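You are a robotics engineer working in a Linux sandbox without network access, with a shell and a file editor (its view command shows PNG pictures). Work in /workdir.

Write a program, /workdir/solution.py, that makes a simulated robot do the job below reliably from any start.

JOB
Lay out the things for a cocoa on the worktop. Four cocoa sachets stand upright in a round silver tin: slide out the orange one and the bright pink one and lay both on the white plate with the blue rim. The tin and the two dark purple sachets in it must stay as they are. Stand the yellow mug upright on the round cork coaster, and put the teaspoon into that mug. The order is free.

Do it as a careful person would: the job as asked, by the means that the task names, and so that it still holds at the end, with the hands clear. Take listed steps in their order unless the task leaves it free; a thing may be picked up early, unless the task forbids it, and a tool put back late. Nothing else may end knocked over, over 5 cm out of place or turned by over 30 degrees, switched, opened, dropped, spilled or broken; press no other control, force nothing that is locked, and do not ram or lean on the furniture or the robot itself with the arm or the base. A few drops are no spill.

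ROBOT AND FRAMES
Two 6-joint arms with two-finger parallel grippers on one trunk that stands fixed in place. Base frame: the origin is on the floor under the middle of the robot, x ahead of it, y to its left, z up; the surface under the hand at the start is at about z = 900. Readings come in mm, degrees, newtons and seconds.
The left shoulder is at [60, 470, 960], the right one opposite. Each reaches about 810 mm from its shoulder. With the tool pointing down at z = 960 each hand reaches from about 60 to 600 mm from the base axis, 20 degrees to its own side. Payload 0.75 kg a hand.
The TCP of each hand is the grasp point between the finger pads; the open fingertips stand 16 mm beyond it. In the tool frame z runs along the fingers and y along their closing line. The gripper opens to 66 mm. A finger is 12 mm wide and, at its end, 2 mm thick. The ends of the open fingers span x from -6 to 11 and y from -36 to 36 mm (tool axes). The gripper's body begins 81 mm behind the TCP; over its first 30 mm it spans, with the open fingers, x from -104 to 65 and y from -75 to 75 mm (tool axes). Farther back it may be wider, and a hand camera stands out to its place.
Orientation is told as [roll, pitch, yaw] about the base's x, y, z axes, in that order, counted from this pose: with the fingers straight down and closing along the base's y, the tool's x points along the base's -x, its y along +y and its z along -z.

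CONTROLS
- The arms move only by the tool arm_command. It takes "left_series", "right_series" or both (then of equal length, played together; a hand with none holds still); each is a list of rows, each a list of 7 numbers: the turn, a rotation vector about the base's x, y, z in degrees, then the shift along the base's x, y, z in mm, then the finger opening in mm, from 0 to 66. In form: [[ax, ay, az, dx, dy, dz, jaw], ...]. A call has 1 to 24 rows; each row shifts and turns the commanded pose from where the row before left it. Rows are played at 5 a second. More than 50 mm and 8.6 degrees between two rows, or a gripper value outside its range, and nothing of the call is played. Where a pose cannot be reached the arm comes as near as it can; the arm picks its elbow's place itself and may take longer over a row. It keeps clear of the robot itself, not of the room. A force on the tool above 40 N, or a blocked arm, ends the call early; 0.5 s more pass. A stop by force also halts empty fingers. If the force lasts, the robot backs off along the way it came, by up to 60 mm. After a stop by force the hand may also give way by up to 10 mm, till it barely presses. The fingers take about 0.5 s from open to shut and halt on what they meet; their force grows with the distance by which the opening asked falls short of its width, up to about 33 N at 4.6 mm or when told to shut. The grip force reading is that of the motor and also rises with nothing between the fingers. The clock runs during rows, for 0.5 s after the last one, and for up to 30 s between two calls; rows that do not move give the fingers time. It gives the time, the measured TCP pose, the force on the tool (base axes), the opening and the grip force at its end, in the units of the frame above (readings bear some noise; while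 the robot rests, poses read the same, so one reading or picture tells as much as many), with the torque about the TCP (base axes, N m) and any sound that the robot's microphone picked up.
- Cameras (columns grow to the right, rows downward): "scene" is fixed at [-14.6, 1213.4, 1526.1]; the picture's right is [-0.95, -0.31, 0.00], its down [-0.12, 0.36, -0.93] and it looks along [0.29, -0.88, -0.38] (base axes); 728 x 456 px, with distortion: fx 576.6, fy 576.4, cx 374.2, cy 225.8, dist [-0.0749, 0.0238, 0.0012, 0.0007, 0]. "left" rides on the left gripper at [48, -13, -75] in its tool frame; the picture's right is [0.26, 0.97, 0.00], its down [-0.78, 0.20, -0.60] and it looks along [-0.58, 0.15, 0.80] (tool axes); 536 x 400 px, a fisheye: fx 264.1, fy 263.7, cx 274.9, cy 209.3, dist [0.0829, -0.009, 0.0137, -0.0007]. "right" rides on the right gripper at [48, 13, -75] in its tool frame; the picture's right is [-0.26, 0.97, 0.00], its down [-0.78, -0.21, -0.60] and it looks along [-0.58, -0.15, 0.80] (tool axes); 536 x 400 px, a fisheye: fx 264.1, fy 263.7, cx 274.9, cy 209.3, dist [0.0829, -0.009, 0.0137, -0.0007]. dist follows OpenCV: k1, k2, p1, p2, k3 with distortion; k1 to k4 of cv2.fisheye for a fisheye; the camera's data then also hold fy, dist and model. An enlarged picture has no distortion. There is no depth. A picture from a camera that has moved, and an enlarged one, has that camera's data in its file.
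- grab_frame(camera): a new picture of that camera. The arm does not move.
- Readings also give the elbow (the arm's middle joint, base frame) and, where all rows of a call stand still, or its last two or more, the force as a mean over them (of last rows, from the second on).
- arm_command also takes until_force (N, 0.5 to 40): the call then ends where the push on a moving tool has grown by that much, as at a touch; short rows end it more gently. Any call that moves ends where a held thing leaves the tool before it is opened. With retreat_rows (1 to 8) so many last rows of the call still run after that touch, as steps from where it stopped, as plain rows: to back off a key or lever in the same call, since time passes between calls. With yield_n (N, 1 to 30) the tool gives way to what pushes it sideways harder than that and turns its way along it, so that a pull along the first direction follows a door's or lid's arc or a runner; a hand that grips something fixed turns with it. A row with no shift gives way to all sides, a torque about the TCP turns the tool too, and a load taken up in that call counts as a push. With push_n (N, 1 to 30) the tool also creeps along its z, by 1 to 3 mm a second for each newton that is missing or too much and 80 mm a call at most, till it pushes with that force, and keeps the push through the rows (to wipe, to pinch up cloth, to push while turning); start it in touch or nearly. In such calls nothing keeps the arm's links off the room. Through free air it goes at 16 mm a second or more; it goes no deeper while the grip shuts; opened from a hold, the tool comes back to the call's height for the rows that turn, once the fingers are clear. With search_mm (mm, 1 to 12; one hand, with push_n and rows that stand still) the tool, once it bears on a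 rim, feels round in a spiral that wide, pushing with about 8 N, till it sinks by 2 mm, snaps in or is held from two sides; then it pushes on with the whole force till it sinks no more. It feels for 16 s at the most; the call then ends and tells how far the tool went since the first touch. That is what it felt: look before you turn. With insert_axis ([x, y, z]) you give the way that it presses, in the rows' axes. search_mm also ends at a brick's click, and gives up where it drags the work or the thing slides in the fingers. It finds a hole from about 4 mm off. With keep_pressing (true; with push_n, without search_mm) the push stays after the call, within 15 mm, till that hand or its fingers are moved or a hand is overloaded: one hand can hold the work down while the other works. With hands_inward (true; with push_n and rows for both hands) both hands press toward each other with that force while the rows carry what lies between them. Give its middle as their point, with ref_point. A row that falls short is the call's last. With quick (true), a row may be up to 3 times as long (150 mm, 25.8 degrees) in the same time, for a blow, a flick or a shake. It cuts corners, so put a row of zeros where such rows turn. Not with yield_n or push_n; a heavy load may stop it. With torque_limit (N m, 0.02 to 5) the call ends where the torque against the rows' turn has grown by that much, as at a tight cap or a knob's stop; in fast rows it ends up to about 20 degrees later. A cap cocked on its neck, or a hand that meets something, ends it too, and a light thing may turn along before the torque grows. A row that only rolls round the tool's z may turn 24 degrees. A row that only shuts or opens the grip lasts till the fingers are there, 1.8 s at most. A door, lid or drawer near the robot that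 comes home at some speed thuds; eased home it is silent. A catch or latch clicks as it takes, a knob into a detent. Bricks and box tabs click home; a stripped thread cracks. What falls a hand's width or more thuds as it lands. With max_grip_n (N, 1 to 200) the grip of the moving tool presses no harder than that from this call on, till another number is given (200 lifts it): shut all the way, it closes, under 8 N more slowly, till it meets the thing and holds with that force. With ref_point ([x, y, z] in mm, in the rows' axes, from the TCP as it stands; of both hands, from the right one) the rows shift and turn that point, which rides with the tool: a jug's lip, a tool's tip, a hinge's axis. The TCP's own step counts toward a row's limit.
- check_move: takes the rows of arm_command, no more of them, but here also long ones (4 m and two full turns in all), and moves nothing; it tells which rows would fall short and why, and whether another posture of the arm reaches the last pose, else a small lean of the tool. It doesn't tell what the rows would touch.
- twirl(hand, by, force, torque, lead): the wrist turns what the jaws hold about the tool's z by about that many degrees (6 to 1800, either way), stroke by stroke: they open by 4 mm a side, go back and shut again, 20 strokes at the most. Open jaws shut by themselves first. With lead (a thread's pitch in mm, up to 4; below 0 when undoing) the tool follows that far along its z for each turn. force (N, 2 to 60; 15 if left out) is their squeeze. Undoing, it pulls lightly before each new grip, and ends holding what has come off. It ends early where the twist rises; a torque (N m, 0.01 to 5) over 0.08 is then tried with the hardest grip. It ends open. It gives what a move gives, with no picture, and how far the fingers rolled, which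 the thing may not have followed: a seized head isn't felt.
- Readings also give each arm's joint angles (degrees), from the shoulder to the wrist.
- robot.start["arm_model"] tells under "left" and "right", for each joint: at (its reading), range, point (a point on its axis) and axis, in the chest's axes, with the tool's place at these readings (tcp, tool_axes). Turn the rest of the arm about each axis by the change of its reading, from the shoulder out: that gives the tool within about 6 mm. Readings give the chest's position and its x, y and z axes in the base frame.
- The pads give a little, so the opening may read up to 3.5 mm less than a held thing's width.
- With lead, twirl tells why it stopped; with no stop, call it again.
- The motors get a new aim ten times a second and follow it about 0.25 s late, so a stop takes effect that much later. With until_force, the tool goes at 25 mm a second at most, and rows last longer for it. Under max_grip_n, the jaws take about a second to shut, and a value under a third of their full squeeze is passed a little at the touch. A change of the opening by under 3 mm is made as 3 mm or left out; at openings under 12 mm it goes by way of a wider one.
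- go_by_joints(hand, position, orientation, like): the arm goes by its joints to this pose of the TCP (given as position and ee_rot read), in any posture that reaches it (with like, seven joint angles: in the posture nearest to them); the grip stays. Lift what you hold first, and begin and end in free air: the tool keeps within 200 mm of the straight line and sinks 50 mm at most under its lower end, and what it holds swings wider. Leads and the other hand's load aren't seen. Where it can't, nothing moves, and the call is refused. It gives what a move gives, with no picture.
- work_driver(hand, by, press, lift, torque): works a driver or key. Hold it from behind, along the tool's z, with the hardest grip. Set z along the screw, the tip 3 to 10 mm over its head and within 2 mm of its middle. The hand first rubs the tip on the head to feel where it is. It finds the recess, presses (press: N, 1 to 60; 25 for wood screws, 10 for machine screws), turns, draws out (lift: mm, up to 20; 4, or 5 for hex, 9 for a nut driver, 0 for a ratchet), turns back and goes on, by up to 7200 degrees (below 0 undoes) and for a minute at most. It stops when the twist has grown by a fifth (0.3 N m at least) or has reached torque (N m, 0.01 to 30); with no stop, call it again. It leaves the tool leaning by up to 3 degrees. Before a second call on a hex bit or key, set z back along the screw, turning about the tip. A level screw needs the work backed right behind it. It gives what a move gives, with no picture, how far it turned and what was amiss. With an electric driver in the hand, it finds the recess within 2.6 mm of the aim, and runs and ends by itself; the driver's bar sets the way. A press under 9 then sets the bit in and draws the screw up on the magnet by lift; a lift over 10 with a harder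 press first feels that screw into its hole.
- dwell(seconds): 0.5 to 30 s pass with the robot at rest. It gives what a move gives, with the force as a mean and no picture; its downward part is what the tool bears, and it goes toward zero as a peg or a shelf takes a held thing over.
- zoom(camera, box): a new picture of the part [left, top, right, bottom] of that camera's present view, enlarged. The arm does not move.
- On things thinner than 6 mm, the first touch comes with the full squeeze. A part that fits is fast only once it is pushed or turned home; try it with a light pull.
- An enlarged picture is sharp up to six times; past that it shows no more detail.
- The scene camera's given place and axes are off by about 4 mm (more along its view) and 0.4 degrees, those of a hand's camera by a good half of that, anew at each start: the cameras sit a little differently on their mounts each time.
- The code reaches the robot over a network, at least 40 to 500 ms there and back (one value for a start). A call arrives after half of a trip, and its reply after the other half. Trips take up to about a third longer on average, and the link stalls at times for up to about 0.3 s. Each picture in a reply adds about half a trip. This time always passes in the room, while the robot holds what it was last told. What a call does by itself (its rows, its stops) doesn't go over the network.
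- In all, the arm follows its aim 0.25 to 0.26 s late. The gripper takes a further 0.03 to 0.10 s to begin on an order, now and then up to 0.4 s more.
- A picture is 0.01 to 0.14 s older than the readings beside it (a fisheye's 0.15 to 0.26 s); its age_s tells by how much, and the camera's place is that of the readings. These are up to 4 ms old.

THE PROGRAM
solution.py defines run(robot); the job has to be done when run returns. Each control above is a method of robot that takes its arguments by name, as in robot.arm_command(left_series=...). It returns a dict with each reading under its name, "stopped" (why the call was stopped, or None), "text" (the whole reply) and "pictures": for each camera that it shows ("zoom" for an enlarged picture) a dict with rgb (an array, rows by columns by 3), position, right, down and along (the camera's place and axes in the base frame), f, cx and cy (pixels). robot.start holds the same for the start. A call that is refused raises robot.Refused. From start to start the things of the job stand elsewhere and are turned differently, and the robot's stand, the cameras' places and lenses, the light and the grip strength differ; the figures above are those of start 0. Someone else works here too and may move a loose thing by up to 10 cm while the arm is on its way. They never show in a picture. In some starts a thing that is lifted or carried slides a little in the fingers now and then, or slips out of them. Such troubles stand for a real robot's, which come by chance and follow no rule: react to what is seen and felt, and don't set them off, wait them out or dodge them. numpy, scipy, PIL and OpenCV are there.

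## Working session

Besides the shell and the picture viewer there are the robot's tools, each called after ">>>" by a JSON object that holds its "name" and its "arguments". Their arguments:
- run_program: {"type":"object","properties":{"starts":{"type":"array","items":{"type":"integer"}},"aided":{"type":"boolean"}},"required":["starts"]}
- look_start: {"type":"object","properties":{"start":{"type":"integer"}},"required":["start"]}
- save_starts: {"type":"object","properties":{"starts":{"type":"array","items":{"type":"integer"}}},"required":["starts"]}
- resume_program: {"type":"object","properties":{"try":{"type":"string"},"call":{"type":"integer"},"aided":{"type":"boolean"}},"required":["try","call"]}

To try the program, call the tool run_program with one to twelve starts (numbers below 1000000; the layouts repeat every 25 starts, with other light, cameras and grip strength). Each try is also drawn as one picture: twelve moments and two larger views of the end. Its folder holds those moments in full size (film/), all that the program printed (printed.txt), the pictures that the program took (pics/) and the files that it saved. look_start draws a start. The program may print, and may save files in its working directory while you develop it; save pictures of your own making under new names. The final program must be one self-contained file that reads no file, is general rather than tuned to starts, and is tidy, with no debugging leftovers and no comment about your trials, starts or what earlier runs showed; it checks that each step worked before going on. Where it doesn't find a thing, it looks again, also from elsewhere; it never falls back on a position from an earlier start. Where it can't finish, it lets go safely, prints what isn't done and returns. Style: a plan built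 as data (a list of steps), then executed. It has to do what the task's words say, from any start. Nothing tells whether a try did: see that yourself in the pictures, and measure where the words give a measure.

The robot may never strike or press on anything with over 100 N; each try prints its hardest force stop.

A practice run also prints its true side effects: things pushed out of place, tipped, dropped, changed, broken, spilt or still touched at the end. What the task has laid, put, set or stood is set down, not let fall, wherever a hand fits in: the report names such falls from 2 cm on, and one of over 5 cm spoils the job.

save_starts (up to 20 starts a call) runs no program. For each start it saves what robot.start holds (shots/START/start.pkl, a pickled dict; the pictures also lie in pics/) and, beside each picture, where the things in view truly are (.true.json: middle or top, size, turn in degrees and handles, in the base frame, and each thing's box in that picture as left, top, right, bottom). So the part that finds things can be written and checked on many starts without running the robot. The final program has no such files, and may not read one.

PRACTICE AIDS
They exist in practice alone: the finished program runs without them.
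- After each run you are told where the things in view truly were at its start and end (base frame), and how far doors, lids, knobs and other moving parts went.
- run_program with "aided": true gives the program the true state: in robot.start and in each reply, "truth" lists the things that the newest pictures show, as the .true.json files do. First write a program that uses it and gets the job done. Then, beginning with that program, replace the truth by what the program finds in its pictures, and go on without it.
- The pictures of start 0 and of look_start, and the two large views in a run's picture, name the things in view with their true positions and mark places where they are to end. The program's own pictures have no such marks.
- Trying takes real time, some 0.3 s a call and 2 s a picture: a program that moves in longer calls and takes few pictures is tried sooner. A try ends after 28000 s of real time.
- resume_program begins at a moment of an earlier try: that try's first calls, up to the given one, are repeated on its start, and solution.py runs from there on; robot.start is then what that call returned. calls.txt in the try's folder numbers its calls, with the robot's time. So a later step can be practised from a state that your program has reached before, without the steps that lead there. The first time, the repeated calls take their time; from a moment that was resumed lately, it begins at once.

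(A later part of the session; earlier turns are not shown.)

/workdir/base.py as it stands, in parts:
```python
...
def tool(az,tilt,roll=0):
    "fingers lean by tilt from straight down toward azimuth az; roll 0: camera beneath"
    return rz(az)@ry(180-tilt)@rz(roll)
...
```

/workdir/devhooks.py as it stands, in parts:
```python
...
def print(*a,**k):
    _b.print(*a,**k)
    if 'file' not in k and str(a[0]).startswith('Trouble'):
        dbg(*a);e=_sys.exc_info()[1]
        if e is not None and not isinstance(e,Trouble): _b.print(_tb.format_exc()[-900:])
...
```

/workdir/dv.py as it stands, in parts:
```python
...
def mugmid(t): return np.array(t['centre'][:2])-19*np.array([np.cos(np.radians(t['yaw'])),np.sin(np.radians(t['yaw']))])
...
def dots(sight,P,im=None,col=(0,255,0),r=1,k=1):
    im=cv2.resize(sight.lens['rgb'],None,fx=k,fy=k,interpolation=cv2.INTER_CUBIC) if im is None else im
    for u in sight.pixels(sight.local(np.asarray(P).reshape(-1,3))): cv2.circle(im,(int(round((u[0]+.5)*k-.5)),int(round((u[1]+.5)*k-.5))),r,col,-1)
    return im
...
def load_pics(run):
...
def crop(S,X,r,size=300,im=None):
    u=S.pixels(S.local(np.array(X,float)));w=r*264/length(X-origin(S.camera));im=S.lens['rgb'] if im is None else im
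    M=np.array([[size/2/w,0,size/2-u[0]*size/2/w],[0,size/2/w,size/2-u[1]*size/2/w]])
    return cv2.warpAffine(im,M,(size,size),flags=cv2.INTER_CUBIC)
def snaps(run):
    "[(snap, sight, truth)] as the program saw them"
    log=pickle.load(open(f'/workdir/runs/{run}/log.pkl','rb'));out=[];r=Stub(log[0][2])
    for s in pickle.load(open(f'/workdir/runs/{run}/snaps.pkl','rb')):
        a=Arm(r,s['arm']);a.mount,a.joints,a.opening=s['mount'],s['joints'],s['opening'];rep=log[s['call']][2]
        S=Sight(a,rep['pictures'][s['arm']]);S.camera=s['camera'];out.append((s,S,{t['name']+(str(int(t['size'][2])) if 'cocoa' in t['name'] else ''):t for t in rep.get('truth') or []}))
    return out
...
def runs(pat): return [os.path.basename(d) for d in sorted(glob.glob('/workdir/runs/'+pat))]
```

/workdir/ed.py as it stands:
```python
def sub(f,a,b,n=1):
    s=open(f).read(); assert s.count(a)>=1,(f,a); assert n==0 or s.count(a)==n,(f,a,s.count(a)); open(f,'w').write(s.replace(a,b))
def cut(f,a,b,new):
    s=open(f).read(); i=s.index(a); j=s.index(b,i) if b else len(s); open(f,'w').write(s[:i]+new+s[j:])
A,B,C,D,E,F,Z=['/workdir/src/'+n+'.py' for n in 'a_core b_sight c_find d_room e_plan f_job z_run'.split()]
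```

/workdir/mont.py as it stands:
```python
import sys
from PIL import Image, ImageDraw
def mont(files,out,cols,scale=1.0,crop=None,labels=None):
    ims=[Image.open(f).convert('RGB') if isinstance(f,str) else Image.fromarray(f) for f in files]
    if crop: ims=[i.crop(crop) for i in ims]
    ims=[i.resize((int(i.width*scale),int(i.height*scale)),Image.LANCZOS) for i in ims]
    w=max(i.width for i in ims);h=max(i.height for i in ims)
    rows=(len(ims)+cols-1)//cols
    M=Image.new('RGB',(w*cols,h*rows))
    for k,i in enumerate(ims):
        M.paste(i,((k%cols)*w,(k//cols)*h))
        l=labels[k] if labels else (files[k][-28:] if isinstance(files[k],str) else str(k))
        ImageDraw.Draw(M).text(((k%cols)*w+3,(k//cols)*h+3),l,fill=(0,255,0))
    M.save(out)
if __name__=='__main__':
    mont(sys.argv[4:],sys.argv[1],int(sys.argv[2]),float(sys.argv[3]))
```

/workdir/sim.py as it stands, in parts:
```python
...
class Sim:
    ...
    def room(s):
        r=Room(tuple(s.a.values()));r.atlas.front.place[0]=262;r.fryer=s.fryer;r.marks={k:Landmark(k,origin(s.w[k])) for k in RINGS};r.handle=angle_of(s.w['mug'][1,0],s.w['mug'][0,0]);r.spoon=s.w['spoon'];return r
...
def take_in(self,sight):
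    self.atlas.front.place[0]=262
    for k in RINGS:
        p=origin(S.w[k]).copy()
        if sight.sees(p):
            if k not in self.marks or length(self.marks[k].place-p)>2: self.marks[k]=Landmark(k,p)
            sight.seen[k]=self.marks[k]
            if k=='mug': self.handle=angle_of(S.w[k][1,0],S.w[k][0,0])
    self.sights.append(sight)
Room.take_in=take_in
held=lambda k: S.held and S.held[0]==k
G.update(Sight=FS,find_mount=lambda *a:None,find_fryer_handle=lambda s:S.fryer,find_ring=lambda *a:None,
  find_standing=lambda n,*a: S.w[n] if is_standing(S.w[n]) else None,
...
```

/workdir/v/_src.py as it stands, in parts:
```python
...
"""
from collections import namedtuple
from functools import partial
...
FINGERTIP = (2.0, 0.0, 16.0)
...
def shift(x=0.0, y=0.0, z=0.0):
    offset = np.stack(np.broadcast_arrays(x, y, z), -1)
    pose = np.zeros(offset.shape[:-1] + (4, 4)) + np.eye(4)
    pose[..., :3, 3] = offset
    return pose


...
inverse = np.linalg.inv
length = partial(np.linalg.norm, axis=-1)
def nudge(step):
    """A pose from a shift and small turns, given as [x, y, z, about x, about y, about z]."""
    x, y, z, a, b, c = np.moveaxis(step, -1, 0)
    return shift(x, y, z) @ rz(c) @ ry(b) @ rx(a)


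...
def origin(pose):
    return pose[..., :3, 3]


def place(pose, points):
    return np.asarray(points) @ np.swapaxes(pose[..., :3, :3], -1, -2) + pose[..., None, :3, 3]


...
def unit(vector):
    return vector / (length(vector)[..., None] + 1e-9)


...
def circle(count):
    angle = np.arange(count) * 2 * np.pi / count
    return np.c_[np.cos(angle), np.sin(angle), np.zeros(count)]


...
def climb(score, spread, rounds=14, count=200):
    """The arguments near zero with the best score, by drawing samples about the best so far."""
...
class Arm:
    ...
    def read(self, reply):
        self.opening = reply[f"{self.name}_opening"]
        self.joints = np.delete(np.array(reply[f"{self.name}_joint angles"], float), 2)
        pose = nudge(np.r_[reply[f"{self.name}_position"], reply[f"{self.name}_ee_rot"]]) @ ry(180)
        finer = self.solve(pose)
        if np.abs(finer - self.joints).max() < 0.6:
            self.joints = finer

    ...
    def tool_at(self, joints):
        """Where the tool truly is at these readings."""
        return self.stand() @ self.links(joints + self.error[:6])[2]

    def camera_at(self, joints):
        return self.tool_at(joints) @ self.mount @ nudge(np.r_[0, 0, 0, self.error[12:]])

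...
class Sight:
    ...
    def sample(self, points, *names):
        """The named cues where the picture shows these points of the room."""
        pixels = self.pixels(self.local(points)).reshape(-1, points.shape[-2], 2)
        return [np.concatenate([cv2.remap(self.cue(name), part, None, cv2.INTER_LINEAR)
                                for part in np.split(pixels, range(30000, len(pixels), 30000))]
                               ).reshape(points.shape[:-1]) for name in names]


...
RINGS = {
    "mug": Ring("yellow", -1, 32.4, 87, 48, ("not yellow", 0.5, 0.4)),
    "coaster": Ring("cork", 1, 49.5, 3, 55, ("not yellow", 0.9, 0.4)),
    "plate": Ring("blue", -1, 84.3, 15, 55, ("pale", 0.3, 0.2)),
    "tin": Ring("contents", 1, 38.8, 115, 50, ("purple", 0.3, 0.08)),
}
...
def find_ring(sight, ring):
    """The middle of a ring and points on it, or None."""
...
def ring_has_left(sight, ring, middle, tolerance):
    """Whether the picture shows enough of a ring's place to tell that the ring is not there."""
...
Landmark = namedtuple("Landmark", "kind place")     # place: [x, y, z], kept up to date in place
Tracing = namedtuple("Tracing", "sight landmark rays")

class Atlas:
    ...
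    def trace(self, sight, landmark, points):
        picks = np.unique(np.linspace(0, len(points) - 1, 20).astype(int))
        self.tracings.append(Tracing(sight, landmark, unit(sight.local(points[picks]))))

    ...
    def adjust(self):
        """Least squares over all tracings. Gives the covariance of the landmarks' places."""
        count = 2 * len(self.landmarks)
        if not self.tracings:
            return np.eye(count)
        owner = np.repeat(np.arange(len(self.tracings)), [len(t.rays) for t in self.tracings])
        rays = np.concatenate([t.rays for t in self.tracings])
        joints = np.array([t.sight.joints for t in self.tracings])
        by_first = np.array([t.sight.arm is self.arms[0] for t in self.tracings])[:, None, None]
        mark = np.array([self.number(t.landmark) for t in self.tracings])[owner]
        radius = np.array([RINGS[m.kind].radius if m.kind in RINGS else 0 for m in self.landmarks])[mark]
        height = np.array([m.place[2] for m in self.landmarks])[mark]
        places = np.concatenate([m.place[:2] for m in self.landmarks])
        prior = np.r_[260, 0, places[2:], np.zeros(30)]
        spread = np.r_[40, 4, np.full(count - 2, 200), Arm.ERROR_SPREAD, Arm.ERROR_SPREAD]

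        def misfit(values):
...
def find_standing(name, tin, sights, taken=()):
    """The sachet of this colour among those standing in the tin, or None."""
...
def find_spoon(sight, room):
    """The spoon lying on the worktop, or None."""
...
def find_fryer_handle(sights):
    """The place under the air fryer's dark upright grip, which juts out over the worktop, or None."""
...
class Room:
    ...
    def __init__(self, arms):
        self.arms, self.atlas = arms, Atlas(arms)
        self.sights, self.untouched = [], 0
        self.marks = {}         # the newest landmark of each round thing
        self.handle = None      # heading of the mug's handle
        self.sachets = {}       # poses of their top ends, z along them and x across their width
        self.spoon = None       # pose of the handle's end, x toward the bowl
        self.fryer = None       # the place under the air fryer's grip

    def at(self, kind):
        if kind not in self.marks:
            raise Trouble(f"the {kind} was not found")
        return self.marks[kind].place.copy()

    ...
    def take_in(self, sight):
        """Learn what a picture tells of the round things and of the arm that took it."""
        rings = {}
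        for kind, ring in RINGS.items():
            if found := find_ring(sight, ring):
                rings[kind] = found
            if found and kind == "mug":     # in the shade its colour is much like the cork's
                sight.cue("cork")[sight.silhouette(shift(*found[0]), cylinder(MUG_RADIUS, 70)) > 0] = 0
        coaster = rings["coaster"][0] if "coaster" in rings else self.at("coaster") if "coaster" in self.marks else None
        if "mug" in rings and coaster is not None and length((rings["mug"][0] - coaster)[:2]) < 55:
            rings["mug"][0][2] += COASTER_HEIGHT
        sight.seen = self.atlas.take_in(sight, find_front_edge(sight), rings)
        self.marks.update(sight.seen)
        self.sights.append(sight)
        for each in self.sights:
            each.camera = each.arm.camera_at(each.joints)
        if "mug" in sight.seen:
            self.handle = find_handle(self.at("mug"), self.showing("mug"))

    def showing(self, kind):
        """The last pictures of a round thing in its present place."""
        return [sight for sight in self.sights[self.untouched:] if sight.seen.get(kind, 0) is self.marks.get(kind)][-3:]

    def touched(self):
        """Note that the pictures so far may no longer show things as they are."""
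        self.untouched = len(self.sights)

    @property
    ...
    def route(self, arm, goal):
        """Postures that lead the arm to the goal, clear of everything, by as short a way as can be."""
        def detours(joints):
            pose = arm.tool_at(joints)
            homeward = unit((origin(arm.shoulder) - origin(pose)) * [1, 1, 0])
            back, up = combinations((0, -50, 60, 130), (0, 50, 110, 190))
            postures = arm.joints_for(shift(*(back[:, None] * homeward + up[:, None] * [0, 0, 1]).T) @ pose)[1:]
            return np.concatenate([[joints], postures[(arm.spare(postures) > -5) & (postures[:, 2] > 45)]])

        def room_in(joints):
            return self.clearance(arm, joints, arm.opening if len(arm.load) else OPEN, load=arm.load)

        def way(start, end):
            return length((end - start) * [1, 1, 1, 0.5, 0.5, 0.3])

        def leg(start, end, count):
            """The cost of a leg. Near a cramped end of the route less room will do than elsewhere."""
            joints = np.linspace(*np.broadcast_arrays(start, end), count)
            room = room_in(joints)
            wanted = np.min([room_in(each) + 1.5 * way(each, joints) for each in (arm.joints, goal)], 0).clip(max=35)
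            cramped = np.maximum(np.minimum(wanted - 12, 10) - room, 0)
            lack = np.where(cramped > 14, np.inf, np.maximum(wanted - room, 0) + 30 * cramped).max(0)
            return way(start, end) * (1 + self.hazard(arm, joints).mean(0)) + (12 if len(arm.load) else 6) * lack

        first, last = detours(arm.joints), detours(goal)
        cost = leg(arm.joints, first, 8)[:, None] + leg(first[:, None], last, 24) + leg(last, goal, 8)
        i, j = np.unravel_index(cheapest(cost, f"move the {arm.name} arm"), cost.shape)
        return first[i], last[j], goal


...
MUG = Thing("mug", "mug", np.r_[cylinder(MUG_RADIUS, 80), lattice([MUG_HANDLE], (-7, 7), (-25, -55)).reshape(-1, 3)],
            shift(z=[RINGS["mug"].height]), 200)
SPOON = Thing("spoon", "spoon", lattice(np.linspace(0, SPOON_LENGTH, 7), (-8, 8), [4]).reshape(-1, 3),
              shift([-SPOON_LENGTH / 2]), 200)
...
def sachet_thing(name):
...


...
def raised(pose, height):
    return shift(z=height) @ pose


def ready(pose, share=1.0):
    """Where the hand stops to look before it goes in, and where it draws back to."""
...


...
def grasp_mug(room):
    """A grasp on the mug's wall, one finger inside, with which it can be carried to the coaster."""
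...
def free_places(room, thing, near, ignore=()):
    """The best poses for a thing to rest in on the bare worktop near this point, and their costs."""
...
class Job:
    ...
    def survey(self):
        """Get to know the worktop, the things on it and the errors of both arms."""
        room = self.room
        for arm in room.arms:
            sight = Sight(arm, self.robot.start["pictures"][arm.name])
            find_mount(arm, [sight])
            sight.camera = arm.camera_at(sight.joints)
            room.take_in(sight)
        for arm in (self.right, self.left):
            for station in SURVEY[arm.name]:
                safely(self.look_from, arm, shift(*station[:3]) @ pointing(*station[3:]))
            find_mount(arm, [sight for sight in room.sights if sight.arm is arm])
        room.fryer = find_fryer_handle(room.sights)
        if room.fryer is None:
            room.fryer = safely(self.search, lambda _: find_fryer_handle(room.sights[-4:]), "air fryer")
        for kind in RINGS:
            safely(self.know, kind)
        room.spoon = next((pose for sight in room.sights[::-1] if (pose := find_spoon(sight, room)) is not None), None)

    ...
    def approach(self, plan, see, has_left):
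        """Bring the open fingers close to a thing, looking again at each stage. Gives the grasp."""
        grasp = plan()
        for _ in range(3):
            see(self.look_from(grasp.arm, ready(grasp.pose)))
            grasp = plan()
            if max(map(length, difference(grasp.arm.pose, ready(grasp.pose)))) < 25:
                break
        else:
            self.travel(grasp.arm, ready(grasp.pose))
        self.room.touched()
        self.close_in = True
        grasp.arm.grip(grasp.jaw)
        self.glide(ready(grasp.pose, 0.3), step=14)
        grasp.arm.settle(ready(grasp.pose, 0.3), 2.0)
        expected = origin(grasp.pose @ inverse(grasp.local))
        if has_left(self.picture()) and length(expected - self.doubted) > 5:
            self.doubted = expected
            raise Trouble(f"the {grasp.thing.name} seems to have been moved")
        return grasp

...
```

```bash
cd /workdir; cat > p1.py <<'EOF'
from ed import *
sub(A,'from collections import namedtuple','from collections import deque, namedtuple')
sub(B,'Tracing = namedtuple("Tracing", "sight landmark rays")','Tracing = namedtuple("Tracing", "arm joints landmark rays")')
sub(B,'Tracing(sight, landmark, unit(','Tracing(sight.arm, sight.joints, landmark, unit(')
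sub(B,'[t.sight.joints for t','[t.joints for t')
sub(B,'[t.sight.arm is self','[t.arm is self')
sub(D,'''        self.sights, self.untouched = [], 0
''','''        self.sights = deque(maxlen=9)       # the last pictures since a hand was at the things
''')
sub(D,'''        return [sight for sight in self.sights[self.untouched:] if sight.seen.get(kind, 0) is self.marks.get(kind)][-3:]

    def touched(self):
        """Note that the pictures so far may no longer show things as they are."""
        self.untouched = len(self.sights)
''','''        return [sight for sight in self.sights if sight.seen.get(kind, 0) is self.marks.get(kind)][-3:]
''')
sub(D,'''        self.sights.append(sight)
        for each in self.sights:
            each.camera = each.arm.camera_at(each.joints)
''','''        for each in self.sights:
            each.cues = {"open": each.cues["open"]}     # the others are large and soon made again
        self.sights.append(sight)
        for each in self.sights:
            each.camera = each.arm.camera_at(each.joints)
''')
sub(F,'self.room.touched()','self.room.sights.clear()',2)
sub(F,'find_fryer_handle(room.sights[-4:])','find_fryer_handle(list(room.sights)[-4:])')
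sub(F,'''        room.spoon = next((pose for sight in room.sights[::-1] if (pose := find_spoon(sight, room)) is not None), None)''',
'''        spoons = (find_spoon(sight, room) for sight in reversed(room.sights))
        room.spoon = next((pose for pose in spoons if pose is not None), None)''')
EOF
python3 p1.py; cat > t40.py <<'EOF'
import resource,sys,dv,tracemalloc
from dv import *
def rss(): return resource.getrusage(resource.RUSAGE_SELF).ru_maxrss//1024
print('import',rss())
job,out=load_pics('011_start102')
print(len(out),rss())
EOF
python3 t40.py; /usr/bin/time -v python3 sim.py n 3 2>&1 | egrep 'Maximum|cpu'; ls runs/011_start113 runs/011_start113/pics; cat runs/011_start113/printed.txt; cat runs/011_start113/calls.txt | sed -n 60,130p
```

```text
import 96
28 314
runs/011_start113:
calls.txt
film
film.png
pics
printed.txt
solution.py

runs/011_start113/pics:
000_left.json
000_left.png
000_right.json
000_right.png
000_scene.json
000_scene.png
006_right.json
006_right.png
010_right.json
010_right.png
012_right.json
012_right.png
018_left.json
018_left.png
022_left.json
022_left.png
025_left.json
025_left.png
028_left.json
028_left.png
035_left.json
035_left.png
046_left.json
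046_left.png
054_left.json
054_left.png
056_left.json
056_left.png
060_left.json
060_left.png
064_left.json
064_left.png
074_left.json
074_left.png
081_left.json
081_left.png
086_right.json
086_right.png
090_right.json
090_right.png
092_right.json
092_right.png
096_right.json
096_right.png
103_right.json
103_right.png
109_right.json
109_right.png
112_right.json
112_right.png
114_right.json
114_right.png
116_right.json
116_right.png
118_right.json
118_right.png
121_right.json
121_right.png
126_left.json
126_left.png
128_left.json
128_left.png
133_left.json
133_left.png
141_left.json
141_left.png
153_right.json
153_right.png
156_right.json
156_right.png
158_right.json
158_right.png
161_left.json
161_left.png
163_left.json
163_left.png
167_right.json
167_right.png
169_right.json
169_right.png
171_right.json
171_right.png
173_right.json
173_right.png
175_right.json
175_right.png
178_right.json
178_right.png
180_right.json
180_right.png
183_left.json
183_left.png
185_left.json
185_left.png
Trouble: no way to carry the mug.
Trouble: no way to carry the mug.
Trouble: no way to carry the mug.
Trouble: no way to carry the mug.
Trouble: no way to carry the mug.
Trouble: no way to carry the mug.
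Trouble: no way to carry the mug.
Trouble: no way to carry the mug.
Trouble: no way to carry the mug.
Not done: the mug on the coaster.
60 148.0 s arm_command
61 152.2 s arm_command
62 152.6 s grab_frame
63 159.2 s arm_command
64 164.3 s arm_command
65 166.9 s arm_command
66 167.2 s grab_frame
67 173.8 s arm_command
68 177.8 s arm_command
69 178.2 s grab_frame
70 180.9 s arm_command
71 181.2 s grab_frame
72 183.5 s arm_command
73 185.5 s arm_command
74 185.8 s grab_frame
75 187.9 s arm_command
76 189.5 s arm_command
77 191.1 s arm_command
78 192.4 s arm_command
79 197.0 s arm_command
80 197.3 s grab_frame
81 198.7 s arm_command
82 200.4 s arm_command
83 202.0 s arm_command
84 204.5 s arm_command
85 207.1 s arm_command
86 207.4 s grab_frame
87 209.9 s arm_command
88 210.2 s grab_frame
89 212.7 s arm_command
90 213.0 s grab_frame
91 215.2 s arm_command
92 215.6 s grab_frame
93 217.8 s arm_command
94 218.2 s grab_frame
95 220.4 s arm_command
96 220.8 s grab_frame
97 227.3 s arm_command
98 231.1 s arm_command
99 235.9 s arm_command
100 236.2 s grab_frame
101 240.9 s arm_command
102 241.2 s grab_frame
103 246.4 s arm_command
104 248.3 s arm_command
105 249.5 s arm_command
106 249.8 s grab_frame
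107 251.9 s arm_command
108 253.7 s arm_command
109 255.5 s arm_command
110 257.6 s arm_command
111 263.5 s arm_command
112 265.9 s arm_command
113 266.3 s grab_frame
114 269.1 s arm_command
115 270.3 s arm_command
116 271.5 s arm_command
117 272.8 s arm_command
118 274.4 s arm_command
119 276.1 s arm_command
120 278.1 s arm_command
121 284.2 s arm_command
122 287.5 s arm_command
123 291.2 s arm_command
124 291.5 s grab_frame
125 293.9 s arm_command
126 294.2 s grab_frame
127 296.8 s arm_command
128 297.1 s grab_frame
129 301.6 s arm_command
130 304.4 s arm_command
```

```bash
cd /workdir; sed -i 's/self.sights.append(sight)$/self.sights.append(sight)/' sim.py; cat >> sim.py <<'EOF'
import resource;print('rss',resource.getrusage(resource.RUSAGE_SELF).ru_maxrss//1024)
EOF
python3 sim.py n 3 5; cat > t41.py <<'EOF'
import resource,sys,dv,tracemalloc
from dv import *
def rss(): return resource.getrusage(resource.RUSAGE_SELF).ru_maxrss//1024
job,out=load_pics('011_start102')
room=job.room
def peak(name,f):
    tracemalloc.start();t=time.time()
    try: f()
    except Trouble as e: print(e)
    print(name,tracemalloc.get_traced_memory()[1]>>20,'MB %.1fs'%(time.time()-t));tracemalloc.stop()
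S=[o[1] for o in out]
peak('standing',lambda: find_standing('pink',room.at('tin'),S[3:6]))
peak('spoon',lambda: find_spoon(S[3],room))
peak('fryer',lambda: find_fryer_handle(S[:8]))
peak('ring_left',lambda: ring_has_left(S[3],RINGS['mug'],room.at('mug'),7))
peak('adjust',lambda: room.atlas.adjust())
peak('route',lambda: room.route(job.left,job.left.home))
peak('free',lambda: free_places(room,SPOON,np.array([350,0,900])))
peak('free',lambda: free_places(room,sachet_thing('pink'),np.array([350,0,900])))
peak('mug',lambda: grasp_mug(room))
EOF
python3 t41.py
```

```text
3 All done. | t183 calls 82 pics 29 cpu 15
5 All done. | t187 calls 82 pics 29 cpu 15
rss 335
standing 84 MB 0.6s
spoon 17 MB 1.1s
fryer 15 MB 0.1s
ring_left 9 MB 0.0s
adjust 2 MB 0.1s
route 74 MB 0.2s
free 29 MB 0.4s
free 29 MB 0.0s
the mug's handle was not seen
mug 0 MB 0.0s
```

```bash
cd /workdir; cat > t42.py <<'EOF'
import sys,tracemalloc
src=open('sim.py').read()
head,tail=src.split("for n in map(int,sys.argv[2:]):")
exec(head)
P={}
def wrap(owner,name):
    f=owner[name] if isinstance(owner,dict) else getattr(owner,name)
    def g(*a,**k):
        tracemalloc.reset_peak();b=tracemalloc.get_traced_memory()[0]
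        r=f(*a,**k);P[name]=max(P.get(name,0),(tracemalloc.get_traced_memory()[1]-b)>>20);return r
    if isinstance(owner,dict): owner[name]=g
    else: setattr(owner,name,g)
for n in 'grasp_standing sachet_laying grasp_mug grasp_spoon free_places'.split(): wrap(G,n)
wrap(Room,'route')
tracemalloc.start()
exec("for n in map(int,sys.argv[2:]):"+tail);print(P)
EOF
python3 t42.py n 3
```

```text
3 All done. | t183 calls 82 pics 29 cpu 16
rss 321
{'route': 160, 'grasp_standing': 21, 'sachet_laying': 52, 'grasp_mug': 27, 'grasp_spoon': 42}
```

```bash
cd /workdir; cat > p2.py <<'EOF'
from ed import *
sub(D,'''            wanted = np.min([room_in(each) + 1.5 * way(each, joints) for each in (arm.joints, goal)], 0).clip(max=35)
''','''            wanted = np.min([there + 1.5 * way(posture, joints) for posture, there in ends], 0).clip(max=35)
''')
sub(D,'''        first, last = detours(arm.joints), detours(goal)
        cost = leg(arm.joints, first, 8)[:, None] + leg(first[:, None], last, 24) + leg(last, goal, 8)
''','''        ends = [(posture, room_in(posture)) for posture in (arm.joints, goal)]
        first, last = detours(arm.joints), detours(goal)
        cost = leg(arm.joints, first, 8)[:, None] + [leg(each, last, 24) for each in first] + leg(last, goal, 8)
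''')
EOF
python3 p2.py; python3 t42.py n 3; python3 m.py 011_start113 a 96 103 109 112 2>&1 | tail -3; cat m.py; ls runs/011_start113/pics | wc -l
```

```text
3 All done. | t183 calls 82 pics 29 cpu 16
rss 167
{'route': 12, 'grasp_standing': 21, 'sachet_laying': 52, 'grasp_mug': 27, 'grasp_spoon': 42}
import cv2,numpy as np,sys,glob,os
run=sys.argv[1];out=sys.argv[2];fs=[]
for a in sys.argv[3:]:
    fs+=sorted(glob.glob(f'/workdir/runs/{run}/pics/{int(a):03d}_*.png')) if a.isdigit() else glob.glob(f'/workdir/runs/{run}/film/{a[1:]}*.png')
cols=3 if len(fs)!=4 else 2
ims=[cv2.putText(cv2.resize(cv2.imread(f),(482,360),interpolation=cv2.INTER_AREA),os.path.basename(f)[:-4],(5,20),0,.6,(0,0,255),2) for f in fs]
while len(ims)%cols and len(ims)>cols: ims.append(ims[0]*0)
cv2.imwrite('/workdir/v/'+out+'.png',np.vstack([np.hstack(ims[i:i+cols]) for i in range(0,len(ims),cols)]))
94
```

View /workdir/v/a.png

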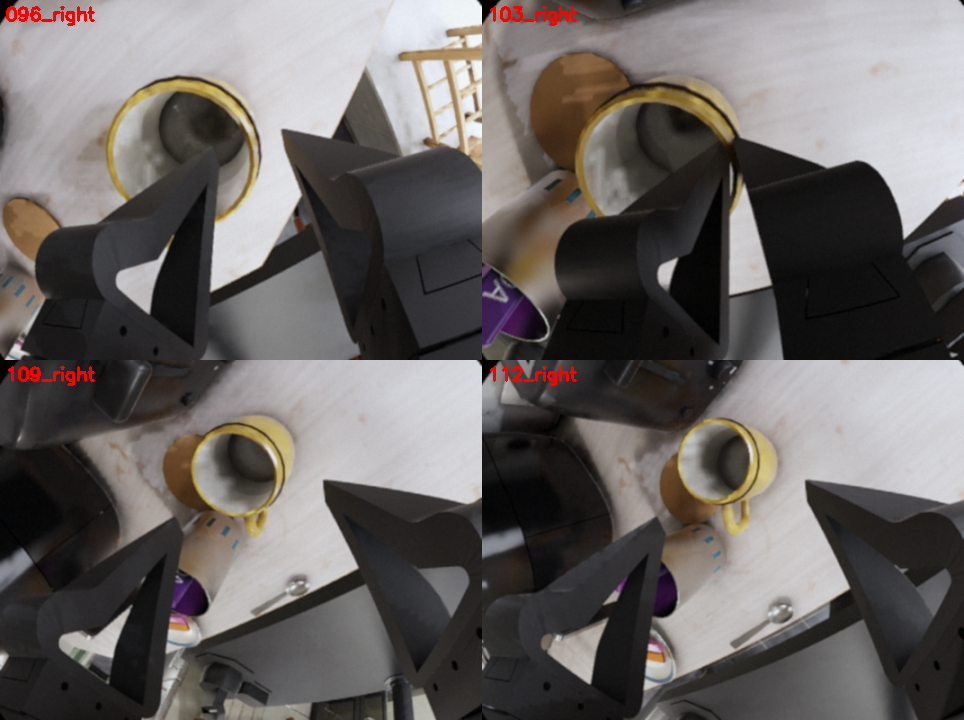

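```bash
cd /workdir; cat > t43.py <<'EOF'
import dv
from dv import *
def fit_mug(pose,sight):
    rim=circle(48)
    for blur,scale in ((3.0,1.0),(1.5,.4),(0.6,0.15)):
        def score(steps):
            poses=pose@nudge(steps)
            (inner,v1),(outer,v2)=(sight.sample(place(poses,(RINGS['mug'].radius+side)*rim),'yellow','open') for side in(-blur,blur))
            return (np.minimum(v1,v2)*(outer-inner)).sum(1)-30*(1-poses[:,2,2])*8
        pose=pose@nudge(climb(score,scale*np.array([4,4,9,4,4,0]),rounds=10))
    return pose,score(np.zeros((1,6)))[0]
ims=[]
for run in runs('00[5-9]*')+runs('010*'):
    if not os.path.exists(f'runs/{run}/snaps.pkl'): continue
    try: sn=snaps(run)
    except Exception as e: print(run,e);continue
    for s,S,T in sn:
        if s['held'] and s['held'][0]=='mug':
            mug=s['pose']@inverse(s['held'][1]);p,sc=fit_mug(mug,S)
            t=T.get('mug');d=inverse(s['pose'])
            print(run,s['arm'][0],'exp',origin(mug),'fit-exp',origin(p)-origin(mug),'tilt %.1f'%np.degrees(np.arccos(p[2,2])),'sc %.0f'%sc,'truth',t and (np.r_[mugmid(t),t['centre'][2]+43]-origin(mug)),t and t['size'])
            im=dots(S,place(p,32.4*circle(48)),k=1);ims.append(crop(S,origin(mug),55,240,im))
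print(t)
while len(ims)%6: ims.append(ims[0]*0)
cv2.imwrite('v/a.png',np.vstack([np.hstack(ims[i:i+6]) for i in range(0,len(ims),6)])[...,::-1])
EOF
python3 t43.py
```

```text
008_start13 r exp [ 449.2 -129.3 1004.8] fit-exp [1.3 1.5 0.3] tilt 4.8 sc 16 truth [4.6 1.7 2.2] [116.0, 78.0, 88.0]
008_start16 r exp [ 354.2  -92.1 1005.4] fit-exp [-3.8  1.  -3.4] tilt 3.0 sc 20 truth [ 0.1  0.1 -3.4] [116.0, 78.0, 88.0]
008_start23 r exp [ 400.3  -10.1 1002.6] fit-exp [-0.1 -0.3 -1.2] tilt 1.1 sc 25 truth [-5.3 -2.9  1.4] [116.0, 78.0, 88.0]
008_start6 r exp [ 422.   -77.5 1006. ] fit-exp [-0.2  0.4 -0.2] tilt 2.3 sc 20 truth [ 3.  -0.4 -2. ] [116.0, 78.0, 88.0]
009_start0 r exp [ 402.8 -107.6 1002.4] fit-exp [ 4.8 -2.4 -6.3] tilt 3.6 sc 10 truth [-0.2  1.  -0.4] [116.0, 78.0, 88.0]
009_start1 r exp [ 452.3  -79.8 1002.9] fit-exp [ 1.1 -0.8 -0.4] tilt 1.9 sc 20 truth [ 1.   5.8 -2.9] [116.0, 78.0, 88.0]
009_start12 r exp [ 427.   -88.6 1003. ] fit-exp [ 0.8  0.7 -2.3] tilt 1.2 sc 21 truth [-8.   3.6 -2. ] [116.0, 78.0, 88.0]
009_start3 r exp [ 318.7  -71.3 1005. ] fit-exp [ 0.4  1.2 -0.7] tilt 0.8 sc 21 truth [-7.3 -3.6 -1. ] [116.0, 78.0, 88.0]
009_start5 r exp [ 427.7  -94.1 1002.3] fit-exp [ 0.7  2.2 -1.5] tilt 1.9 sc 16 truth [ 4.  -4.8 -1.3] [116.0, 78.0, 88.0]
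009_start7 r exp [ 334.8  -76.4 1008. ] fit-exp [ 3.1  2.2 -3.3] tilt 4.1 sc 13 truth [ 4.3 -2.7  1. ] [116.0, 78.0, 88.0]
009_start8 r exp [ 329.2  -85.5 1005.3] fit-exp [-0.4  2.7  1.9] tilt 2.3 sc 17 truth [2.  3.  0.7] [116.0, 78.0, 88.0]
009_start9 r exp [ 359.2  -68.8 1006.8] fit-exp [ 0.3 -2.1 -1.2] tilt 2.1 sc 17 truth [ 1.5 -2.4 -0.8] [116.0, 78.0, 88.0]
010_start10 r exp [ 440.9  -97.3 1003.3] fit-exp [ 7.6 -3.2 -7.1] tilt 0.7 sc 6 truth [ 4.7 -0.4  1.7] [116.0, 78.0, 88.0]
010_start15 r exp [ 352.9 -135.2 1009.8] fit-exp [-0.4 -0.1 -0.1] tilt 1.0 sc 24 truth [-6.6  1.2 -0.8] [116.0, 78.0, 88.0]
010_start17 r exp [ 472.7  -80.6 1001.7] fit-exp [ 6.6 -0.3 -5.8] tilt 2.6 sc 12 truth [-3.2 -0.9  0.3] [116.0, 78.0, 88.0]
010_start18 r exp [ 344.6  -76.2 1005.4] fit-exp [ 0.7  1.  -1. ] tilt 2.1 sc 19 truth [-5.2  1.3 -0.4] [116.0, 78.0, 88.0]
{'name': 'mug', 'centre': [358.0, -71.0, 962.0], 'size': [116.0, 78.0, 88.0], 'yaw': 12.0, 'tilt': 0, 'foot_top_z': [917.0, 1006.0], 'handles': [[407.0, -61.0, 968.0]]}
```

View /workdir/v/a.png

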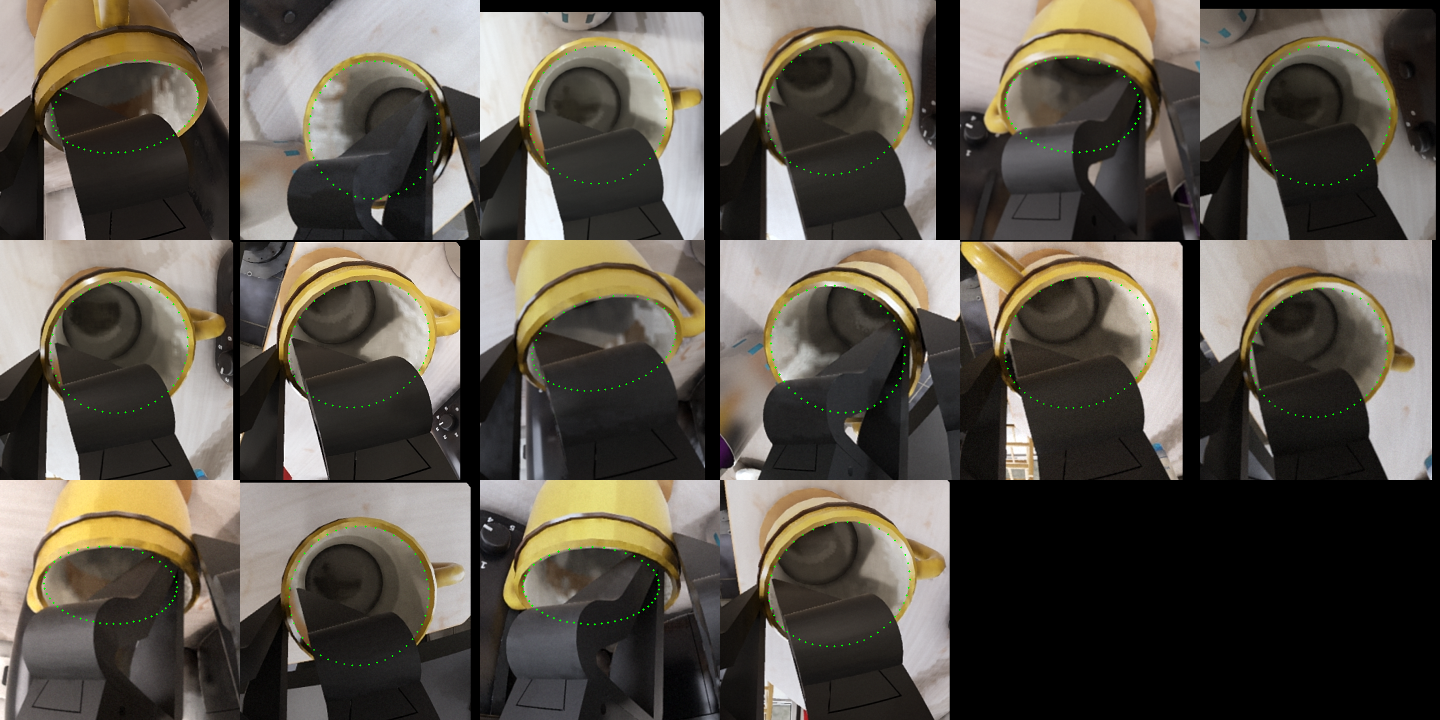

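```bash
cd /workdir; cat > t43.py <<'EOF'
import dv
from dv import *
def fit_mug(pose,sight):
    rim=circle(48);tool=sight.arm.tool_at(sight.joints) if 0 else sight.camera@inverse(sight.arm.mount)
    spot=origin(inverse(pose)@tool@shift(*FINGERTIP)@shift(z=-10))
    start=pose
    for blur,scale in ((3.0,1.0),(1.5,.4),(0.6,0.15)):
        def score(steps):
            poses=pose@nudge(steps)
            (inner,v1),(outer,v2)=(sight.sample(place(poses,(RINGS['mug'].radius+side)*rim),'yellow','open') for side in(-blur,blur))
            moved=(place(poses,spot[None])[:,0]-place(start,spot[None]))@start[:3,:3]
            return (np.minimum(v1,v2)*(outer-inner)).sum(1)-240*(1-poses[:,2,2])-(length(moved[:,:2])/K)**2
        pose=pose@nudge(climb(score,scale*np.array([3,3,9,4,4,0]),rounds=10))
    return pose,score(np.zeros((1,6)))[0]
K=float(sys.argv[1])
ims=[]
cases=[]
for run in runs('00[5-9]*')+runs('010*'):
    if not os.path.exists(f'runs/{run}/snaps.pkl'): continue
    for s,S,T in snaps(run):
        if s['held'] and s['held'][0]=='mug': cases.append((run,S,s['pose']@inverse(s['held'][1]),T.get('mug')))
for run,S,mug,t in cases:
    p,sc=fit_mug(mug,S)
    q,sq=fit_mug(raised(mug,14),S)
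    print(run,'fit-exp',origin(p)-origin(mug),'tilt %.1f'%np.degrees(np.arccos(p[2,2])),'sc %.0f'%sc,'truth z %.1f'%(t['foot_top_z'][1]-1.5-mug[2,3]),t['tilt'],'| from 14 above',origin(q)-origin(mug),'%.0f'%sq)
    im=dots(S,place(p,32.4*circle(48)),k=1);ims.append(crop(S,origin(mug),55,240,im))
while len(ims)%6: ims.append(ims[0]*0)
cv2.imwrite('v/a.png',np.vstack([np.hstack(ims[i:i+6]) for i in range(0,len(ims),6)])[...,::-1])
EOF
python3 t43.py 2.5
```

```text
008_start13 fit-exp [-0.8  1.4  2. ] tilt 3.8 sc 15 truth z 4.7 3 | from 14 above [-1.3  1.4  3. ] 15
008_start16 fit-exp [-2.1  0.9 -4.6] tilt 4.6 sc 17 truth z 0.1 5 | from 14 above [-3.7  1.  -3.9] 18
008_start23 fit-exp [-0.1 -0.3 -1.2] tilt 1.0 sc 25 truth z 0.9 0 | from 14 above [-0.1 -0.3 -1.1] 25
008_start6 fit-exp [-0.2  0.4 -0.3] tilt 1.2 sc 20 truth z -1.5 1 | from 14 above [-0.1  0.4 -0.4] 20
009_start0 fit-exp [-0.  -1.4 -0.5] tilt 2.6 sc 10 truth z -0.9 0 | from 14 above [ 0.  -1.2  0.1] 10
009_start1 fit-exp [ 1.1 -0.8 -0.2] tilt 2.3 sc 20 truth z 0.6 3 | from 14 above [ 1.  -0.9  0.1] 20
009_start12 fit-exp [ 0.7  0.7 -2.4] tilt 1.4 sc 21 truth z -2.5 0 | from 14 above [ 0.8  0.8 -2.2] 21
009_start3 fit-exp [ 0.4  1.2 -0.6] tilt 0.3 sc 20 truth z -1.5 1 | from 14 above [ 0.4  1.3 -0.4] 20
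009_start5 fit-exp [-0.6  1.2 -0. ] tilt 0.9 sc 15 truth z -0.8 0 | from 14 above [-0.7  1.1  0.2] 15
009_start7 fit-exp [ 0.8 -0.1  2.9] tilt 1.1 sc 14 truth z 1.5 0 | from 14 above [ 0.8 -0.1  2.8] 14
009_start8 fit-exp [-0.2  2.5  1.5] tilt 1.3 sc 15 truth z 1.2 1 | from 14 above [-0.2  2.5  1.6] 15
009_start9 fit-exp [ 0.3 -2.1 -1.1] tilt 2.3 sc 16 truth z 0.7 2 | from 14 above [ 0.3 -2.1 -1.2] 17
010_start10 fit-exp [-0.6 -0.8  1.3] tilt 2.1 sc 6 truth z 1.2 1 | from 14 above [-0.8 -0.8  1.3] 6
010_start15 fit-exp [-0.4 -0.1 -0.2] tilt 1.0 sc 24 truth z -0.3 0 | from 14 above [-0.5 -0.1 -0.2] 24
010_start17 fit-exp [-0.2 -0.8  0.3] tilt 0.9 sc 12 truth z 1.8 1 | from 14 above [-0.2 -0.8  0.3] 12
010_start18 fit-exp [ 0.7  1.  -1. ] tilt 1.8 sc 18 truth z -0.9 0 | from 14 above [ 0.9  0.9 -1.1] 18
```

```bash
cd /workdir; cat > t44.py <<'EOF'
import sys
src=open('t43.py').read().split('K=float')[0];exec(src);K=2.5
job,out=load_pics('011_start113');O={o[0]:o[1] for o in out}
S=O[96];tool=S.camera@inverse(S.arm.mount)
m=find_ring(O[92],RINGS['mug'])[0];print('mug',m)
# the grasp pose lies ready(.,0.3) before the pose of picture 96
g=raised(tool@shift(z=15),-9);mug=shift(*m);local=inverse(mug)@g;print('tool in mug',origin(local))
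S=O[103];tool=S.camera@inverse(S.arm.mount);e=tool@inverse(local);print('exp',origin(e),np.degrees(np.arccos(e[2,2])))
p,sc=fit_mug(e,S);print(origin(p)-origin(e),np.degrees(np.arccos(p[2,2])),sc)
print('lowest',place(p,MUG.points)[:,2].min()-7)
cv2.imwrite('v/a.png',dots(S,np.r_[place(p,32.4*circle(48))],k=2)[...,::-1])
EOF
python3 t44.py
```

```text
mug [ 412.4 -370.3  987. ]
tool in mug [-15.2 -30.2  -5.6]
exp [ 448.2 -125.5 1001. ] 0.7143332262719785
[  0.   -0.1 -14.3] 1.8222611432116864 20.41472018291774
lowest 898.5359193676487
```

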